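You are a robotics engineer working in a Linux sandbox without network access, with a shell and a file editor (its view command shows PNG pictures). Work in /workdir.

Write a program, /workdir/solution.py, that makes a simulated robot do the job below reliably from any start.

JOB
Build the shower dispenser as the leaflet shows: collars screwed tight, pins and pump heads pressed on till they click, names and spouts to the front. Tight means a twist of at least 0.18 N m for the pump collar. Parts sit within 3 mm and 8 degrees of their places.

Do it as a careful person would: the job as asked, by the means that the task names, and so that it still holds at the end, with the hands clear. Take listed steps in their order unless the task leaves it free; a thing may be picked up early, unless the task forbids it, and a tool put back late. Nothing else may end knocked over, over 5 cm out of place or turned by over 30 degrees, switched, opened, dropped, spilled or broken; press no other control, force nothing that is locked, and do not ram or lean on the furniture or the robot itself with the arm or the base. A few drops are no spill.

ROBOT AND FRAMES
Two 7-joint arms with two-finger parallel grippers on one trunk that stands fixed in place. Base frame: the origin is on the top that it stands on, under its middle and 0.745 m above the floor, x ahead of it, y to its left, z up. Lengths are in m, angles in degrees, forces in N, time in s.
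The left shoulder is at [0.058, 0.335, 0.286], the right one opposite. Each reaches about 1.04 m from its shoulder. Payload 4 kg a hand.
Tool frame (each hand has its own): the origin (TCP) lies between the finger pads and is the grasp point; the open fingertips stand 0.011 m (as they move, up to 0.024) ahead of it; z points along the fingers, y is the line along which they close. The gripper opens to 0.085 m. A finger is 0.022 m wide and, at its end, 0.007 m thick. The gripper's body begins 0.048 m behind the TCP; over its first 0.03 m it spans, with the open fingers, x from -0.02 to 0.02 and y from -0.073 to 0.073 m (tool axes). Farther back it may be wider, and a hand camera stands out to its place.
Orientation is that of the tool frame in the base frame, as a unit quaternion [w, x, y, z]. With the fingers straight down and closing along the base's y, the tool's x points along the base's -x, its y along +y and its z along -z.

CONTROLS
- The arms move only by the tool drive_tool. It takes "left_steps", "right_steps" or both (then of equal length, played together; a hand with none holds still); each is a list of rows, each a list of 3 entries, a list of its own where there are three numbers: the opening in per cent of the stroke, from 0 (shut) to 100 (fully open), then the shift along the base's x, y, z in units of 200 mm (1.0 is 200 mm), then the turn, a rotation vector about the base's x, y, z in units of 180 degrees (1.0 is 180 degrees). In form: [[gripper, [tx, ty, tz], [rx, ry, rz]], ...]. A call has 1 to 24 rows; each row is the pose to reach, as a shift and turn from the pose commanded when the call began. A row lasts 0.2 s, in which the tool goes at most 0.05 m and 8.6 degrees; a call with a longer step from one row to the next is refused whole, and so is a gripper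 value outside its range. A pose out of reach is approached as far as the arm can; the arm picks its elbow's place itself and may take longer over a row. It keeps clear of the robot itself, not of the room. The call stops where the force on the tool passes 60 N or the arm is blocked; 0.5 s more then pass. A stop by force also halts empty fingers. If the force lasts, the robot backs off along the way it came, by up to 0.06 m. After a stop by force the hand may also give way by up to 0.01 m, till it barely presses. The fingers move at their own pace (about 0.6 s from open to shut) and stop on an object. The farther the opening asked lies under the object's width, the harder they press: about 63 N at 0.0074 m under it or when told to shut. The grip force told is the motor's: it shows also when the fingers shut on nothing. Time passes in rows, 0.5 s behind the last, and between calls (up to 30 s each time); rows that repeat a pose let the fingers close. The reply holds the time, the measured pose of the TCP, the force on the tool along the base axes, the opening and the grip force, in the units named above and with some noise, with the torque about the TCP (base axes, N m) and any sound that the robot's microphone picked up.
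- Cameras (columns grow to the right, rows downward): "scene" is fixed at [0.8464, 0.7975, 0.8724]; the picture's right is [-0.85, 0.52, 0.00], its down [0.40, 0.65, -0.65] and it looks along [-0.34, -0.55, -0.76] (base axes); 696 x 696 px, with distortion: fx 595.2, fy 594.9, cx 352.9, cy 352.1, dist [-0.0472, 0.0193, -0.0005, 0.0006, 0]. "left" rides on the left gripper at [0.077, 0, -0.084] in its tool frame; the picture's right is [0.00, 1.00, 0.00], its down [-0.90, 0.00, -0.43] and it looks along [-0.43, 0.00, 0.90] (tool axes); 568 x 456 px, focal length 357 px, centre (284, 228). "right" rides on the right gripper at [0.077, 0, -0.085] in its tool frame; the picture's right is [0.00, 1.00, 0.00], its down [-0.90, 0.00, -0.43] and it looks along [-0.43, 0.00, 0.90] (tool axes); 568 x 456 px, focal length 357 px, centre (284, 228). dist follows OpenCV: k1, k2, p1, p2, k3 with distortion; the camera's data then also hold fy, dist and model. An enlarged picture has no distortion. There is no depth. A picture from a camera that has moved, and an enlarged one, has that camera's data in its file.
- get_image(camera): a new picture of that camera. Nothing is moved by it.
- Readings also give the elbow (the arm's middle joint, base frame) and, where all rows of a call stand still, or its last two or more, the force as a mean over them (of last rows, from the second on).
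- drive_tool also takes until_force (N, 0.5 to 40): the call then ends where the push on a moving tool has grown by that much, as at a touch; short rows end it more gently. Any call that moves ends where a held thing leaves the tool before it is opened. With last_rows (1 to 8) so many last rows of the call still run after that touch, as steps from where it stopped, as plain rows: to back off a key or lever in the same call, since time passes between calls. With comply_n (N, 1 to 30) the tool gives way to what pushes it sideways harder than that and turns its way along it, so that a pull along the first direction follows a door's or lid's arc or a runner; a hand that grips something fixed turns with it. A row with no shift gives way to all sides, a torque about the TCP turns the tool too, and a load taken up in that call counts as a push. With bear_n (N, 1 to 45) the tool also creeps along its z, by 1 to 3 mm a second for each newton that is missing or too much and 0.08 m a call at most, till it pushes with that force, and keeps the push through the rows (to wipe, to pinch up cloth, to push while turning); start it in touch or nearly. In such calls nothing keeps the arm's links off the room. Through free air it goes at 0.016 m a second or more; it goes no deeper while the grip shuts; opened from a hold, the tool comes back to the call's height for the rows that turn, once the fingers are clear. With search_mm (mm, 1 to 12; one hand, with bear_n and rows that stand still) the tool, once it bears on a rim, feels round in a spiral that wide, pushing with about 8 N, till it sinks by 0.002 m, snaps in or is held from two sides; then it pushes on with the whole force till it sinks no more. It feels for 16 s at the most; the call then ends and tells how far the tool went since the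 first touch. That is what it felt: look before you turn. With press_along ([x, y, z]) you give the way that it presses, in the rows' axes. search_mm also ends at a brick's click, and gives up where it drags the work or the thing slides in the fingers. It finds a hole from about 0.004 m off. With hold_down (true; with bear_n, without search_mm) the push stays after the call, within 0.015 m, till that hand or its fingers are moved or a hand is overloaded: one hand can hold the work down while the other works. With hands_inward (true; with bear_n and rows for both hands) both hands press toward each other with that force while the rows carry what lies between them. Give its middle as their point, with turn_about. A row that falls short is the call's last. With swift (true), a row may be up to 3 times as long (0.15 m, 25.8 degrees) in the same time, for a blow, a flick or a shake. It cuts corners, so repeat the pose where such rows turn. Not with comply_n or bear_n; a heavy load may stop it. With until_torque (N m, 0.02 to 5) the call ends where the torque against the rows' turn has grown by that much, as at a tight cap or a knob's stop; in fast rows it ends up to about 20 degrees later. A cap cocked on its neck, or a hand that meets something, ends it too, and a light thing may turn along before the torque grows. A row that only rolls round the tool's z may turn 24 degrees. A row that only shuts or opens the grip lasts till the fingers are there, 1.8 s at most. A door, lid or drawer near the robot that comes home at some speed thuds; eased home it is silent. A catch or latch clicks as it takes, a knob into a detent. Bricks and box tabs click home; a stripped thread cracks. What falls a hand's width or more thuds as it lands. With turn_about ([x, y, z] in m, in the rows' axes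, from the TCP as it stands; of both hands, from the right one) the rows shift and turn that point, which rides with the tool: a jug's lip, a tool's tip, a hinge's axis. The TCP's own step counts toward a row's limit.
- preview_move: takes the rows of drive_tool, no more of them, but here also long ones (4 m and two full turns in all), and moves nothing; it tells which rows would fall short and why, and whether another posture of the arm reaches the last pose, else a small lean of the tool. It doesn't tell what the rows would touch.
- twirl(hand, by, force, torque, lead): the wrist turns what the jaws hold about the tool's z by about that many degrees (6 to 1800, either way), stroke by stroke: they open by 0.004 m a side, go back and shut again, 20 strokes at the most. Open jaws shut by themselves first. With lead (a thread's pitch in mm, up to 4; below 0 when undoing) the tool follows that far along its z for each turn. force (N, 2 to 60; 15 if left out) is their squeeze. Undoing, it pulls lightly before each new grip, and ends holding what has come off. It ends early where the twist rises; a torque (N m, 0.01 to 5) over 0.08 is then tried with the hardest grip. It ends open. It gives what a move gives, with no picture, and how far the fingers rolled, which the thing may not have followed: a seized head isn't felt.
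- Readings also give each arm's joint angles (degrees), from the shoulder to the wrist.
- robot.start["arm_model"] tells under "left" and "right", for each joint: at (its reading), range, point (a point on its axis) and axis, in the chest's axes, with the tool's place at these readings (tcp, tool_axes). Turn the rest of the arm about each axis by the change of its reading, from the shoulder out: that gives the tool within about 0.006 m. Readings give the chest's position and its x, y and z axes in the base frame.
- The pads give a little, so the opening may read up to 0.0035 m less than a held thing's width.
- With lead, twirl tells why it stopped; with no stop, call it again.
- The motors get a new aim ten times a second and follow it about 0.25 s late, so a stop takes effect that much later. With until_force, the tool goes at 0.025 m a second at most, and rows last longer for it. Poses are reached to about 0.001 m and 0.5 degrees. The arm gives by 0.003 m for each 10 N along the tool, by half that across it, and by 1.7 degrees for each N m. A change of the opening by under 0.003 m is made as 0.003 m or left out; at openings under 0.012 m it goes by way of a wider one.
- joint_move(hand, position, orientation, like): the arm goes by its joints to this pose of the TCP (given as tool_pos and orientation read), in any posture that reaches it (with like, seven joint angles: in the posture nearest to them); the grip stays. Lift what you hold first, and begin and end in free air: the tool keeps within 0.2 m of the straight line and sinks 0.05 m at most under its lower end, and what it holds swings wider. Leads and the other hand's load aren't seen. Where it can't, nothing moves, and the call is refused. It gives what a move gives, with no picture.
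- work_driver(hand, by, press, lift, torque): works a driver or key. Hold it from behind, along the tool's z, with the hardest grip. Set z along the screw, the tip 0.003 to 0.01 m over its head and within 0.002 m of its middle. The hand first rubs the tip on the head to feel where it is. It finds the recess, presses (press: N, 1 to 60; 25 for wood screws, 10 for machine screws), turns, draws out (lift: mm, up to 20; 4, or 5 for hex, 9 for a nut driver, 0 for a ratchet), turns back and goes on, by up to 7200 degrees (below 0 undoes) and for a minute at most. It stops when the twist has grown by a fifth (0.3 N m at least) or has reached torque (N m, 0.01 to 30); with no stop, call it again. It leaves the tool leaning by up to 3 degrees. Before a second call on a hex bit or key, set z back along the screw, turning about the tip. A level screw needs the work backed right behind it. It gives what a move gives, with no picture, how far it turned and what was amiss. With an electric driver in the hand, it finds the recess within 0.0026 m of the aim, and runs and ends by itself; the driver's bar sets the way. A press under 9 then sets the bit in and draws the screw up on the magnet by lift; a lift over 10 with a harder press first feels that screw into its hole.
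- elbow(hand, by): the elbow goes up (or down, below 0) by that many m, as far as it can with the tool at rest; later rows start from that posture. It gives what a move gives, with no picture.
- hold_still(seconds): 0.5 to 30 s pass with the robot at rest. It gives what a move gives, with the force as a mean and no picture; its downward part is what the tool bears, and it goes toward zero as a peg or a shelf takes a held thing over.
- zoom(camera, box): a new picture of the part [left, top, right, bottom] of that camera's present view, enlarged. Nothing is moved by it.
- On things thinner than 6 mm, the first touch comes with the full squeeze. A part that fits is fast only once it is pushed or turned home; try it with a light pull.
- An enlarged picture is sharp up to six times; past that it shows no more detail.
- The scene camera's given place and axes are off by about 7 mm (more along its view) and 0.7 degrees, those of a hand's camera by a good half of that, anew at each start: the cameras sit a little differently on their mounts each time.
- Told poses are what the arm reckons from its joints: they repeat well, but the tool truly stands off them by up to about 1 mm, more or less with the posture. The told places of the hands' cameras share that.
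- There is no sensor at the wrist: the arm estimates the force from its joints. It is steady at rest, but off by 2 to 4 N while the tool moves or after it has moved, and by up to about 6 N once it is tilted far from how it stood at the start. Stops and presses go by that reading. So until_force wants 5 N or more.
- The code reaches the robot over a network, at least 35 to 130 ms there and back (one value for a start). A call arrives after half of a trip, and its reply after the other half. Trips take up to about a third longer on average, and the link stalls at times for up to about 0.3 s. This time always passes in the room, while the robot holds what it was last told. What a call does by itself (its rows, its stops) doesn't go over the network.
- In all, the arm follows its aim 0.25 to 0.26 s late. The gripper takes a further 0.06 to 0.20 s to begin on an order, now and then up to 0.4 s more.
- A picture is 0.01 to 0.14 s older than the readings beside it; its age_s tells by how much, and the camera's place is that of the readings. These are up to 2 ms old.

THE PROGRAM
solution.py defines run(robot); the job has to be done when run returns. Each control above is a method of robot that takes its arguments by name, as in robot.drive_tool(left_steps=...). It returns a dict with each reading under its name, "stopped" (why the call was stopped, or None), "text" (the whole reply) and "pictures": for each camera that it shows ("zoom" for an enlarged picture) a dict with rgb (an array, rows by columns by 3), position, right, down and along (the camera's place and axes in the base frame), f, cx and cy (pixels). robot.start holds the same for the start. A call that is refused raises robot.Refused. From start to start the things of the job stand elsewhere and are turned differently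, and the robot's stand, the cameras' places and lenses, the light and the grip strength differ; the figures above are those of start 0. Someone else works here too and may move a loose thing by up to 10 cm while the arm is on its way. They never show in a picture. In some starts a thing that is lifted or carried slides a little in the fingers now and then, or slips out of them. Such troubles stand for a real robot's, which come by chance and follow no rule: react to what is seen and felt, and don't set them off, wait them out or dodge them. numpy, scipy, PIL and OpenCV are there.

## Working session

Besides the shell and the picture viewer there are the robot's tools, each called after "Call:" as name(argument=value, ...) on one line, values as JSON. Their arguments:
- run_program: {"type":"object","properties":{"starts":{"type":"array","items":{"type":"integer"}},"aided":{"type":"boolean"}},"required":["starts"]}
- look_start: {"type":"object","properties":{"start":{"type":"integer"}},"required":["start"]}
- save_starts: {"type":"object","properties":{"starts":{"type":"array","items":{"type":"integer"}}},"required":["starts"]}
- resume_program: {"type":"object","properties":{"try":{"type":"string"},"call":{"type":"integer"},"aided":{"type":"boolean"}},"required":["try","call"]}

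Start 0 reads:
time_s: 0.0
left_tool_pos: [0.3955, 0.5908, 0.3414]
left_orientation: [-0.001, 0.0, 1.0, -0.001]
left_ft_force: [0.0, 0.0, 0.0]
left_moment: [0.0, 0.0, 0.0]
left_gripper_width: 0.0851
left_gripper_force: 0.1
left_joint angles: [-24.8, 15.8, 18.1, 82.1, -4.9, 83.0, -137.1]
left_elbow: [0.1629, 0.3842, 0.69]
right_tool_pos: [0.4997, -0.3359, 0.2447]
right_orientation: [0.002, 0.0, 1.0, 0.0]
right_ft_force: [0.0, 0.0, 0.0]
right_moment: [0.0, 0.0, 0.0]
right_gripper_width: 0.0851
right_gripper_force: 0.1
right_joint angles: [-38.4, 33.1, -60.2, 91.1, 29.7, 73.2, 153.4]
right_elbow: [0.2309, -0.476, 0.6409]
chest position: [0.0003, 0.0, 0.2857]
chest axes: [[1.0, 0.0, 0.0], [0.0, 1.0, 0.0], [0.0, 0.0, 1.0]]
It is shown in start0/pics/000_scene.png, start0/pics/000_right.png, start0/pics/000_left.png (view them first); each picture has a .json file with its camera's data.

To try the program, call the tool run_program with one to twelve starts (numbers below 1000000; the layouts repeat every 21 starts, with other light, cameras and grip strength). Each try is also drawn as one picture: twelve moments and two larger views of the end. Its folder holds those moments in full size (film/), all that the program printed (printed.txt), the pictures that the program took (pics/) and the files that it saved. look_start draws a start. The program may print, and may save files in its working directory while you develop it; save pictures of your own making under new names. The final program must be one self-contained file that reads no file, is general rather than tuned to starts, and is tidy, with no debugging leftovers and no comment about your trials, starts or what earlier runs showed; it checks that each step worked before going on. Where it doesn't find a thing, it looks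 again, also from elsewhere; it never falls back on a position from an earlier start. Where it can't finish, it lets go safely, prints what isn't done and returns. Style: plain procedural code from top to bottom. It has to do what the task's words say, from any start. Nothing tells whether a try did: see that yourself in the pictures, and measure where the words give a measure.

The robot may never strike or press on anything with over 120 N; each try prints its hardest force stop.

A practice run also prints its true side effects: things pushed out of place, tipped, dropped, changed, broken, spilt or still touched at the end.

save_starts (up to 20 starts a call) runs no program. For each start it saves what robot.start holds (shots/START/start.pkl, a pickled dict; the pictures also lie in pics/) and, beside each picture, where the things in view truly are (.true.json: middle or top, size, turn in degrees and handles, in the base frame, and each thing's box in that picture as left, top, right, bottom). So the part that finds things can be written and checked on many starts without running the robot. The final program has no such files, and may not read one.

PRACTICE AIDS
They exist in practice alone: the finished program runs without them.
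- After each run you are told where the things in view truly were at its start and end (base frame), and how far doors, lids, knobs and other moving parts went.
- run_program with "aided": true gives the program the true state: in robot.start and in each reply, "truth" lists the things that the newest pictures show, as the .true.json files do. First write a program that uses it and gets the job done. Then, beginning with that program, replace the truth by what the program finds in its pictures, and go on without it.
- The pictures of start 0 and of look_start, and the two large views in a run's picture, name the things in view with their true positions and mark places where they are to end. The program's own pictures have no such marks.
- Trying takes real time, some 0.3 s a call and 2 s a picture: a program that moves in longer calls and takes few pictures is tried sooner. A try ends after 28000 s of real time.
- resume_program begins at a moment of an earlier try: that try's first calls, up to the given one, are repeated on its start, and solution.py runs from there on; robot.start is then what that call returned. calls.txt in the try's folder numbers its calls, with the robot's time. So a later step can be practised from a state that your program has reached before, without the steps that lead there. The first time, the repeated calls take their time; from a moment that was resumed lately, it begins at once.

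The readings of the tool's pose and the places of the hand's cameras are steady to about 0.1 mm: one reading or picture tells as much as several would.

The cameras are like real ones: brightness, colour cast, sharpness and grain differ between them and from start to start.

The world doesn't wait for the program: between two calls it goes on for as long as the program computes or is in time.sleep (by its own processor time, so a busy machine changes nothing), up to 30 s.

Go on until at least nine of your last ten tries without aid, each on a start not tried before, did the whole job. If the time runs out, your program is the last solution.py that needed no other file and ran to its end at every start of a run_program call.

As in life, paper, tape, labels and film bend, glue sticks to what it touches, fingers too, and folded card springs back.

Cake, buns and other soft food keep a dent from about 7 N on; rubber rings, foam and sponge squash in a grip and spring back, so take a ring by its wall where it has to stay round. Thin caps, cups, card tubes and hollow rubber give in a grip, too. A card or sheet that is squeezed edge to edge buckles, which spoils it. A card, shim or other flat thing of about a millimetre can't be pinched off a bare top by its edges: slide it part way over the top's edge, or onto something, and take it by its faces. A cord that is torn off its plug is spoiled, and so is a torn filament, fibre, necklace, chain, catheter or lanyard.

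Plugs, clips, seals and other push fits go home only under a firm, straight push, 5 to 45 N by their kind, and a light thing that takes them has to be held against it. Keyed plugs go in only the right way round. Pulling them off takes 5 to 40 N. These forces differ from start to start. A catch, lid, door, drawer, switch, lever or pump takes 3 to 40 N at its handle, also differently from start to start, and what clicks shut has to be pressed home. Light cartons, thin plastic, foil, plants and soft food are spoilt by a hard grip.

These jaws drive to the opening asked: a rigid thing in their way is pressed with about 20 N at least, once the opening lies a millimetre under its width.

```bash
cd /workdir; ls -laR . | head -50; cat start0/pics/*.json; nproc; free -g; python3 -V
```

```text
.:
total 16
drwxr-xr-x  4 agent agent 4096 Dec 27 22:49 .
drwxr-xr-x 22 root  root  4096 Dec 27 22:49 ..
drwxr-xr-x  2 agent agent 4096 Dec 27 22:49 pics
drwxr-xr-x  3 agent agent 4096 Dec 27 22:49 start0

./pics:
total 8
drwxr-xr-x 2 agent agent 4096 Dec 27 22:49 .
drwxr-xr-x 4 agent agent 4096 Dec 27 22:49 ..

./start0:
total 12
drwxr-xr-x 3 agent agent 4096 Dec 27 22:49 .
drwxr-xr-x 4 agent agent 4096 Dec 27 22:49 ..
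drwxr-xr-x 2 agent agent 4096 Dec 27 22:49 pics

./start0/pics:
total 1464
drwxr-xr-x 2 agent agent   4096 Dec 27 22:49 .
drwxr-xr-x 3 agent agent   4096 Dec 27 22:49 ..
-rw-r--r-- 1 agent agent    194 Jan  1  1970 000_left.json
-rw-r--r-- 1 agent agent 416403 Jan  1  1970 000_left.png
-rw-r--r-- 1 agent agent    196 Jan  1  1970 000_right.json
-rw-r--r-- 1 agent agent 328337 Jan  1  1970 000_right.png
-rw-r--r-- 1 agent agent    275 Jan  1  1970 000_scene.json
-rw-r--r-- 1 agent agent 726718 Jan  1  1970 000_scene.png
{"position": [0.3197, 0.5915, 0.4262], "right": [0.0001, 1.0, -0.001], "down": [0.9026, 0.0004, 0.4304], "along": [0.4304, -0.001, -0.9026], "f": 357.0, "cx": 284.0, "cy": 228.0, "age_s": 0.035}{"position": [0.4224, -0.3343, 0.3299], "right": [0.0006, 1.0, 0.0012], "down": [0.9008, -0.0011, 0.4342], "along": [0.4342, 0.0007, -0.9008], "f": 357.0, "cx": 284.0, "cy": 228.0, "age_s": 0.038}{"position": [0.8464, 0.7975, 0.8724], "right": [-0.8547, 0.5191, 0.0], "down": [0.395, 0.6505, -0.6487], "along": [-0.3367, -0.5545, -0.761], "f": 595.2, "cx": 352.9, "cy": 352.1, "fy": 594.9, "dist": [-0.0472, 0.0193, -0.0005, 0.0006, 0], "model": "radial", "age_s": 0.028}2
               total        used        free      shared  buff/cache   available
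Mem:               3           0           3           0           0           3
Swap:              0           0           0
Python 3.13.15
```

View /workdir/start0/pics/000_scene.png

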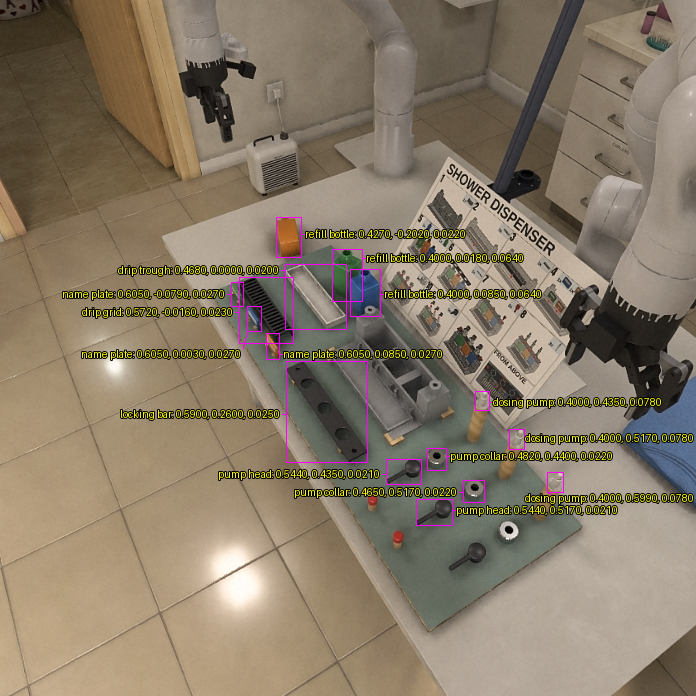

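View /workdir/start0/pics/000_right.png

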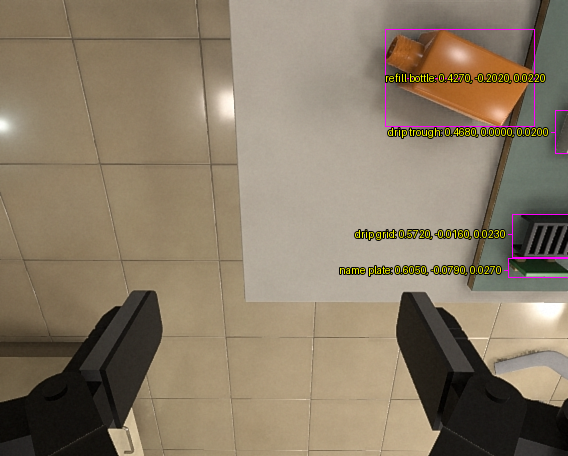

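View /workdir/start0/pics/000_left.png

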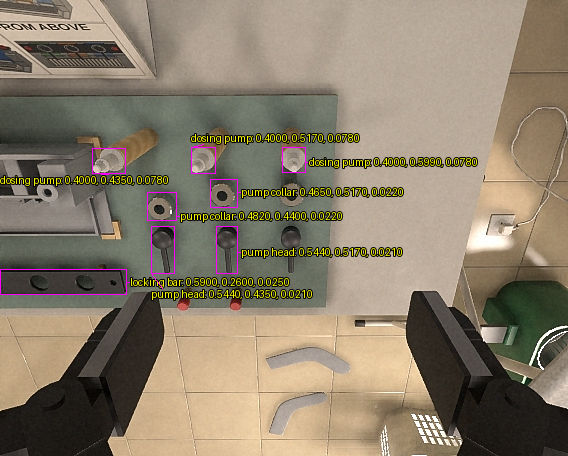

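```bash
cd /workdir; cat > solution.py <<'E'
import numpy as np, pickle
from PIL import Image
def run(robot):
    s=robot.start
    print({k:v for k,v in s.items() if k!='pictures'})
    for n,b in dict(a=[380,140,600,430],b=[420,160,500,240],c=[460,190,540,270],d=[500,220,580,300],e=[395,200,475,280],f=[435,235,515,315],g=[470,265,550,345],h=[380,250,460,330],i=[420,290,500,370],j=[460,340,540,420],k=[320,300,470,450],l=[220,220,390,390],m=[350,380,580,610]).items():
        r=robot.zoom(camera='scene',box=b)
        Image.fromarray(r['pictures']['zoom']['rgb']).save('z_%s.png'%n)
    print({k:v for k,v in r.items() if k!='pictures'})
    print({k:v for k,v in r['pictures']['zoom'].items() if k!='rgb'}, r['pictures']['zoom']['rgb'].shape)
E
```

```text
(no output)
```

Call:
run_program(starts=[0], aided=true)

```text
start 0: the program ran to its end; ended at 5 s after 13 calls; force stops 0; side effects: none; picture: runs/001_start0/film.png
truly, at the start (base frame, m): refill bottle middle [0.4, 0.018, 0.064], turned 21.0 degrees; name plate middle [0.605, -0.079, 0.027], turned 90.0 degrees; dosing pump middle [0.4, 0.435, 0.078], turned 90.0 degrees; refill bottle middle [0.427, -0.202, 0.022], turned -21.0 degrees; name plate middle [0.605, 0.085, 0.027], turned 90.0 degrees; dosing pump middle [0.4, 0.517, 0.078], turned 90.0 degrees; refill bottle middle [0.4, 0.085, 0.064], turned 90.0 degrees; name plate middle [0.605, 0.003, 0.027], turned 90.0 degrees; dosing pump middle [0.4, 0.599, 0.078], turned 90.0 degrees; locking bar middle [0.59, 0.26, 0.025], turned 90.0 degrees; drip trough middle [0.468, 0.0, 0.02], turned 90.0 degrees; drip grid middle [0.572, -0.016, 0.023], turned -90.0 degrees; pump collar middle [0.482, 0.44, 0.022], turned -175.0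 degrees; pump head middle [0.544, 0.435, 0.021], turned 90.0 degrees; pump collar middle [0.465, 0.517, 0.022], turned 90.0 degrees; pump head middle [0.544, 0.517, 0.021], turned 90.0 degrees
truly, at the end (base frame, m): refill bottle middle [0.4, 0.018, 0.064], turned 21.0 degrees; name plate middle [0.605, -0.079, 0.027], turned 90.0 degrees; dosing pump middle [0.4, 0.435, 0.078], turned 90.0 degrees; refill bottle middle [0.427, -0.202, 0.022], turned -21.0 degrees; name plate middle [0.605, 0.085, 0.027], turned 90.0 degrees; dosing pump middle [0.4, 0.517, 0.078], turned 90.0 degrees; refill bottle middle [0.4, 0.085, 0.064], turned 90.0 degrees; name plate middle [0.605, 0.003, 0.027], turned 90.0 degrees; dosing pump middle [0.4, 0.599, 0.078], turned 90.0 degrees; locking bar middle [0.59, 0.26, 0.025], turned 90.0 degrees; drip trough middle [0.468, 0.0, 0.02], turned 90.0 degrees; drip grid middle [0.572, -0.016, 0.023], turned -90.0 degrees; pump collar middle [0.482, 0.44, 0.022], turned -175.0 degrees; pump head middle [0.544, 0.435, 0.021], turned 90.0 degrees; pump collar middle [0.465, 0.517, 0.022], turned 90.0 degrees; pump head middle [0.544, 0.517, 0.021], turned 90.0 degrees
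bottle', 'centre': [0.4, 0.018, 0.064], 'size': [0.044, 0.044, 0.104], 'yaw': 21.0, 'tilt': 0, 'foot_top_z': [0.012, 0.116]}, {'name': 'name plate', 'centre': [0.605, -0.079, 0.027], 'size': [0.044, 0.005, 0.03], 'yaw': 90.0, 'tilt': 0, 'foot_top_z': [0.012, 0.042]}, {'name': 'dosing pump', 'centre': [0.4, 0.435, 0.078], 'size': [0.021, 0.021, 0.127], 'yaw': 90.0, 'tilt': 0, 'foot_top_z': [0.014, 0.141]}, {'name': 'refill bottle', 'centre': [0.427, -0.202, 0.022], 'size': [0.044, 0.044, 0.104], 'yaw': -21.0, 'tilt': 90, 'foot_top_z': [0.0, 0.044]}, {'name': 'name plate', 'centre': [0.605, 0.085, 0.027], 'size': [0.044, 0.005, 0.03], 'yaw': 90.0, 'tilt': 0, 'foot_top_z': [0.012, 0.042]}, {'name': 'dosing pump', 'centre': [0.4, 0.517, 0.078], 'size': [0.021, 0.021, 0.127], 'yaw': 90.0, 'tilt': 0, 'foot_top_z': [0.014, 0.141]}, {'name': 'refill bottle', 'centre': [0.4, 0.085, 0.064], 'size': [0.044, 0.044, 0.104], 'yaw': 90.0, 'tilt': 0, 'foot_top_z': [0.012, 0.116]}, {'name': 'name plate', 'centre': [0.605, 0.003, 0.027], 'size': [0.044, 0.005, 0.03], 'yaw': 90.0, 'tilt': 0, 'foot_top_z': [0.012, 0.042]}, {'name': 'dosing pump', 'centre': [0.4, 0.599, 0.078], 'size': [0.021, 0.021, 0.127], 'yaw': 90.0, 'tilt': 0, 'foot_top_z': [0.014, 0.141]}, {'name': 'locking bar', 'centre': [0.59, 0.26, 0.025], 'size': [0.224, 0.036, 0.006], 'yaw': 90.0, 'tilt': 0, 'foot_top_z': [0.022, 0.028]}, {'name': 'drip trough', 'centre': [0.468, 0.0, 0.02], 'size': [0.18, 0.044, 0.016], 'yaw': 90.0, 'tilt': 0, 'foot_top_z': [0.012, 0.028]}, {'name': 'drip grid', 'centre': [0.572, -0.016, 0.023], 'size': [0.172, 0.036, 0.021], 'yaw': -90.0, 'tilt': 0, 'foot_top_z': [0.012, 0.033]}, {'name': 'pump collar', 'centre': [0.482, 0.44, 0.022], 'size': [0.029, 0.029, 0.02], 'yaw': -175.0, 'tilt': 0, 'foot_top_z':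 [0.012, 0.032]}, {'name': 'pump head', 'centre': [0.544, 0.435, 0.021], 'size': [0.026, 0.063, 0.018], 'yaw': 90.0, 'tilt': 0, 'foot_top_z': [0.012, 0.031]}, {'name': 'pump collar', 'centre': [0.465, 0.517, 0.022], 'size': [0.029, 0.029, 0.02], 'yaw': 90.0, 'tilt': 0, 'foot_top_z': [0.012, 0.032]}, {'name': 'pump head', 'centre': [0.544, 0.517, 0.021], 'size': [0.026, 0.063, 0.018], 'yaw': 90.0, 'tilt': 0, 'foot_top_z': [0.012, 0.031]}]}
{'position': array([0.8464, 0.7975, 0.8724]), 'right': array([-0.8547,  0.5191,  0.    ]), 'down': array([ 0.395 ,  0.6505, -0.6487]), 'along': array([-0.3367, -0.5545, -0.761 ]), 'f': 1771.6, 'cx': 9.8, 'cy': -83.3, 'age_s': 0.042} (696, 696, 3)
```

Call:
save_starts(starts=[0,1,2,3,4,5,6,7,8,9,10,11])

```text
shots/0: start.pkl, pics/000_scene.true.json, pics/000_right.true.json, pics/000_left.true.json
shots/1: start.pkl, pics/000_scene.true.json, pics/000_right.true.json, pics/000_left.true.json
shots/2: start.pkl, pics/000_scene.true.json, pics/000_right.true.json, pics/000_left.true.json
shots/3: start.pkl, pics/000_scene.true.json, pics/000_right.true.json, pics/000_left.true.json
shots/4: start.pkl, pics/000_scene.true.json, pics/000_right.true.json, pics/000_left.true.json
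shots/5: start.pkl, pics/000_scene.true.json, pics/000_right.true.json, pics/000_left.true.json
shots/6: start.pkl, pics/000_scene.true.json, pics/000_right.true.json, pics/000_left.true.json
shots/7: start.pkl, pics/000_scene.true.json, pics/000_right.true.json, pics/000_left.true.json
shots/8: start.pkl, pics/000_scene.true.json, pics/000_right.true.json, pics/000_left.true.json
shots/9: start.pkl, pics/000_scene.true.json, pics/000_right.true.json, pics/000_left.true.json
shots/10: start.pkl, pics/000_scene.true.json, pics/000_right.true.json, pics/000_left.true.json
shots/11: start.pkl, pics/000_scene.true.json, pics/000_right.true.json, pics/000_left.true.json
```

```bash
cd /workdir; ls -R runs/001_start0 | head -60; cat runs/001_start0/printed.txt | head -c 5000; cat runs/001_start0/calls.txt; ls shots/0 shots/0/pics; cat shots/0/pics/000_scene.true.json | head -c 1500
```

```text
runs/001_start0:
calls.txt
film
film.png
pics
printed.txt
solution.py
z_a.png
z_b.png
z_c.png
z_d.png
z_e.png
z_f.png
z_g.png
z_h.png
z_i.png
z_j.png
z_k.png
z_l.png
z_m.png

runs/001_start0/film:
00_0s.png
01_0s.png
02_0s.png
03_0s.png
04_0s.png
05_0s.png
06_5s.png
07_5s.png
08_5s.png
09_5s.png
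10_5s.png
11_5s.png

runs/001_start0/pics:
000_left.json
000_left.png
000_right.json
000_right.png
000_scene.json
000_scene.png
001_zoom.json
001_zoom.png
002_zoom.json
002_zoom.png
003_zoom.json
003_zoom.png
004_zoom.json
004_zoom.png
005_zoom.json
005_zoom.png
006_zoom.json
006_zoom.png
007_zoom.json
007_zoom.png
008_zoom.json
008_zoom.png
009_zoom.json
009_zoom.png
{'stopped': None, 'text': 'time_s: 0.0\nleft_tool_pos: [0.3955, 0.5908, 0.3414]\nleft_orientation: [-0.001, 0.0, 1.0, -0.001]\nleft_ft_force: [0.0, 0.0, 0.0]\nleft_moment: [0.0, 0.0, 0.0]\nleft_gripper_width: 0.0851\nleft_gripper_force: 0.1\nleft_joint angles: [-24.8, 15.8, 18.1, 82.1, -4.9, 83.0, -137.1]\nleft_elbow: [0.1629, 0.3842, 0.69]\nright_tool_pos: [0.4997, -0.3359, 0.2447]\nright_orientation: [0.002, 0.0, 1.0, 0.0]\nright_ft_force: [0.0, 0.0, 0.0]\nright_moment: [0.0, 0.0, 0.0]\nright_gripper_width: 0.0851\nright_gripper_force: 0.1\nright_joint angles: [-38.4, 33.1, -60.2, 91.1, 29.7, 73.2, 153.4]\nright_elbow: [0.2309, -0.476, 0.6409]\nchest position: [0.0003, 0.0, 0.2857]\nchest axes: [[1.0, 0.0, 0.0], [0.0, 1.0, 0.0], [0.0, 0.0, 1.0]]', 'time_s': 0.0, 'left_tool_pos': [0.3955, 0.5908, 0.3414], 'left_orientation': [-0.001, 0.0, 1.0, -0.001], 'left_ft_force': [0.0, 0.0, 0.0], 'left_moment': [0.0, 0.0, 0.0], 'left_gripper_width': 0.0851, 'left_gripper_force': 0.1, 'left_joint angles': [-24.8, 15.8, 18.1, 82.1, -4.9, 83.0, -137.1], 'left_elbow': [0.1629, 0.3842, 0.69], 'right_tool_pos': [0.4997, -0.3359, 0.2447], 'right_orientation': [0.002, 0.0, 1.0, 0.0], 'right_ft_force': [0.0, 0.0, 0.0], 'right_moment': [0.0, 0.0, 0.0], 'right_gripper_width': 0.0851, 'right_gripper_force': 0.1, 'right_joint angles': [-38.4, 33.1, -60.2, 91.1, 29.7, 73.2, 153.4], 'right_elbow': [0.2309, -0.476, 0.6409], 'chest position':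 [0.0003, 0.0, 0.2857], 'chest axes': [[1.0, 0.0, 0.0], [0.0, 1.0, 0.0], [0.0, 0.0, 1.0]], 'truth': [{'name': 'refill bottle', 'centre': [0.4, 0.018, 0.064], 'size': [0.044, 0.044, 0.104], 'yaw': 21.0, 'tilt': 0, 'foot_top_z': [0.012, 0.116]}, {'name': 'name plate', 'centre': [0.605, -0.079, 0.027], 'size': [0.044, 0.005, 0.03], 'yaw': 90.0, 'tilt': 0, 'foot_top_z': [0.012, 0.042]}, {'name': 'dosing pump', 'centre': [0.4, 0.435, 0.078], 'size': [0.021, 0.021, 0.127], 'yaw': 90.0, 'tilt': 0, 'foot_top_z': [0.014, 0.141]}, {'name': 'refill bottle', 'centre': [0.427, -0.202, 0.022], 'size': [0.044, 0.044, 0.104], 'yaw': -21.0, 'tilt': 90, 'foot_top_z': [0.0, 0.044]}, {'name': 'name plate', 'centre': [0.605, 0.085, 0.027], 'size': [0.044, 0.005, 0.03], 'yaw': 90.0, 'tilt': 0, 'foot_top_z': [0.012, 0.042]}, {'name': 'dosing pump', 'centre': [0.4, 0.517, 0.078], 'size': [0.021, 0.021, 0.127], 'yaw': 90.0, 'tilt': 0, 'foot_top_z': [0.014, 0.141]}, {'name': 'refill bottle', 'centre': [0.4, 0.085, 0.064], 'size': [0.044, 0.044, 0.104], 'yaw': 90.0, 'tilt': 0, 'foot_top_z': [0.012, 0.116]}, {'name': 'name plate', 'centre': [0.605, 0.003, 0.027], 'size': [0.044, 0.005, 0.03], 'yaw': 90.0, 'tilt': 0, 'foot_top_z': [0.012, 0.042]}, {'name': 'dosing pump', 'centre': [0.4, 0.599, 0.078], 'size': [0.021, 0.021, 0.127], 'yaw': 90.0, 'tilt': 0, 'foot_top_z': [0.014, 0.141]}, {'name': 'locking bar', 'centre': [0.59, 0.26, 0.025], 'size': [0.224, 0.036, 0.006], 'yaw': 90.0, 'tilt': 0, 'foot_top_z': [0.022, 0.028]}, {'name': 'drip trough', 'centre': [0.468, 0.0, 0.02], 'size': [0.18, 0.044, 0.016], 'yaw': 90.0, 'tilt': 0, 'foot_top_z': [0.012, 0.028]}, {'name': 'drip grid', 'centre': [0.572, -0.016, 0.023], 'size': [0.172, 0.036, 0.021], 'yaw': -90.0, 'tilt': 0, 'foot_top_z': [0.012, 0.033]},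 {'name': 'pump collar', 'centre': [0.482, 0.44, 0.022], 'size': [0.029, 0.029, 0.02], 'yaw': -175.0, 'tilt': 0, 'foot_top_z': [0.012, 0.032]}, {'name': 'pump head', 'centre': [0.544, 0.435, 0.021], 'size': [0.026, 0.063, 0.018], 'yaw': 90.0, 'tilt': 0, 'foot_top_z': [0.012, 0.031]}, {'name': 'pump collar', 'centre': [0.465, 0.517, 0.022], 'size': [0.029, 0.029, 0.02], 'yaw': 90.0, 'tilt': 0, 'foot_top_z': [0.012, 0.032]}, {'name': 'pump head', 'centre': [0.544, 0.517, 0.021], 'size': [0.026, 0.063, 0.018], 'yaw': 90.0, 'tilt': 0, 'foot_top_z': [0.012, 0.031]}], 'arm_model': {'left': {'at': [-24.83, 15.75, 18.14, 82.11, -4.93, 83.03, -137.08], 'range': [[-175.0, 175.0], [-126.0, 126.0], [-175.0, 175.0], [2.0, 145.0], [-175.0, 175.0], [-117.0, 117.0], [-175.0, 175.0]], 'point': [[0.06, 0.33, -0.1283], [0.0577, 0.3349, 0.0], [0.1069, 0.3646, 0.2025], [0.163, 0.3839, 0.4045], [0.3187, 0.5201, 0.3782], [0.3958, 0.5916, 0.3651], [0.3958, 0.5911, 0.1976]], 'axis': [[0.0, 0.0, -1.0], [-0.4199, 0.9076, 0.0], [0.2464, 0.114, 0.9624], [-0.6709, 0.7367, 0.0845], [0.7266, 0.6759, -0.1235], [-0.6812, 0.7321, -0.0008], [-0.001, -0.002, -1.0]], 'slides': [False, False, False, False, False, False, False], 'tcp': [0.3956, 0.5908, 0.0556], 'tool_axes': [[-1.0, -0.0003, 0.001], [-0.0003, 1.0, -0.002], [-0.001, -0.002, -1.0]]}, 'right': {'at': [-38.37, 33.07, -60.25, 91.08, 29.71, 73.17, 153.36], 'range': [[-175.0, 175.0], [-126.0, 126.0], [-175.0, 175.0], [2.0, 145.0], [-175.0, 175.0], [-117.0, 117.0], [-175.0, 175.0]], 'point': [[0.06, -0.33, -0.1283], [0.0567, -0.3342, 0.0], [0.1427, -0.4105, 0.1763], [0.231, -0.4764, 0.3556], [0.4079, -0.3816, 0.2989], [0.4986, -0.3361, 0.2686], [0.4991, -0.3359, 0.1011]], 'axis': [[0.0, 0.0, 1.0], [0.6208, 0.781 0.1 s zoom
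2 0.5 s zoom
3 0.9 s zoom
4 1.3 s zoom
5 1.7 s zoom
6 2.1 s zoom
7 2.5 s zoom
8 2.8 s zoom
9 3.2 s zoom
10 3.6 s zoom
11 4.0 s zoom
12 4.5 s zoom
13 4.9 s zoom
shots/0:
pics
start.pkl

shots/0/pics:
000_left.json
000_left.png
000_left.true.json
000_right.json
000_right.png
000_right.true.json
000_scene.json
000_scene.png
000_scene.true.json
{"time_s": 0.0, "things": [{"name": "refill bottle", "centre": [0.4, 0.018, 0.064], "size": [0.044, 0.044, 0.104], "yaw": 21.0, "tilt": 0, "foot_top_z": [0.012, 0.116], "box": [332, 249, 362, 301]}, {"name": "name plate", "centre": [0.605, -0.079, 0.027], "size": [0.044, 0.005, 0.03], "yaw": 90.0, "tilt": 0, "foot_top_z": [0.012, 0.042], "box": [231, 282, 243, 306]}, {"name": "dosing pump", "centre": [0.4, 0.435, 0.078], "size": [0.021, 0.021, 0.127], "yaw": 90.0, "tilt": 0, "foot_top_z": [0.014, 0.141], "box": [475, 391, 489, 410]}, {"name": "refill bottle", "centre": [0.427, -0.202, 0.022], "size": [0.044, 0.044, 0.104], "yaw": -21.0, "tilt": 90, "foot_top_z": [0.0, 0.044], "box": [276, 217, 301, 257]}, {"name": "name plate", "centre": [0.605, 0.085, 0.027], "size": [0.044, 0.005, 0.03], "yaw": 90.0, "tilt": 0, "foot_top_z": [0.012, 0.042], "box": [266, 333, 279, 359]}, {"name": "dosing pump", "centre": [0.4, 0.517, 0.078], "size": [0.021, 0.021, 0.127], "yaw": 90.0, "tilt": 0, "foot_top_z": [0.014, 0.141], "box": [509, 429, 524, 449]}, {"name": "refill bottle", "centre": [0.4, 0.085, 0.064], "size": [0.044, 0.044, 0.104], "yaw": 90.0, "tilt": 0, "foot_top_z": [0.012, 0.116], "box": [350, 269, 380, 316]}, {"name": "name plate", "centre": [0.605, 0.003, 0.027], "size": [0.044, 0.005, 0.03], "yaw": 90.0, "tilt": 0, "foot_top_z": [0.012, 0.042], "box": [247, 306, 261, 331]}, {"name": "dosing pump", "centre": [0.4, 0.599, 0.078], "size":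 [0.021, 0.021, 0.127], "yaw": 90.0, "til
```

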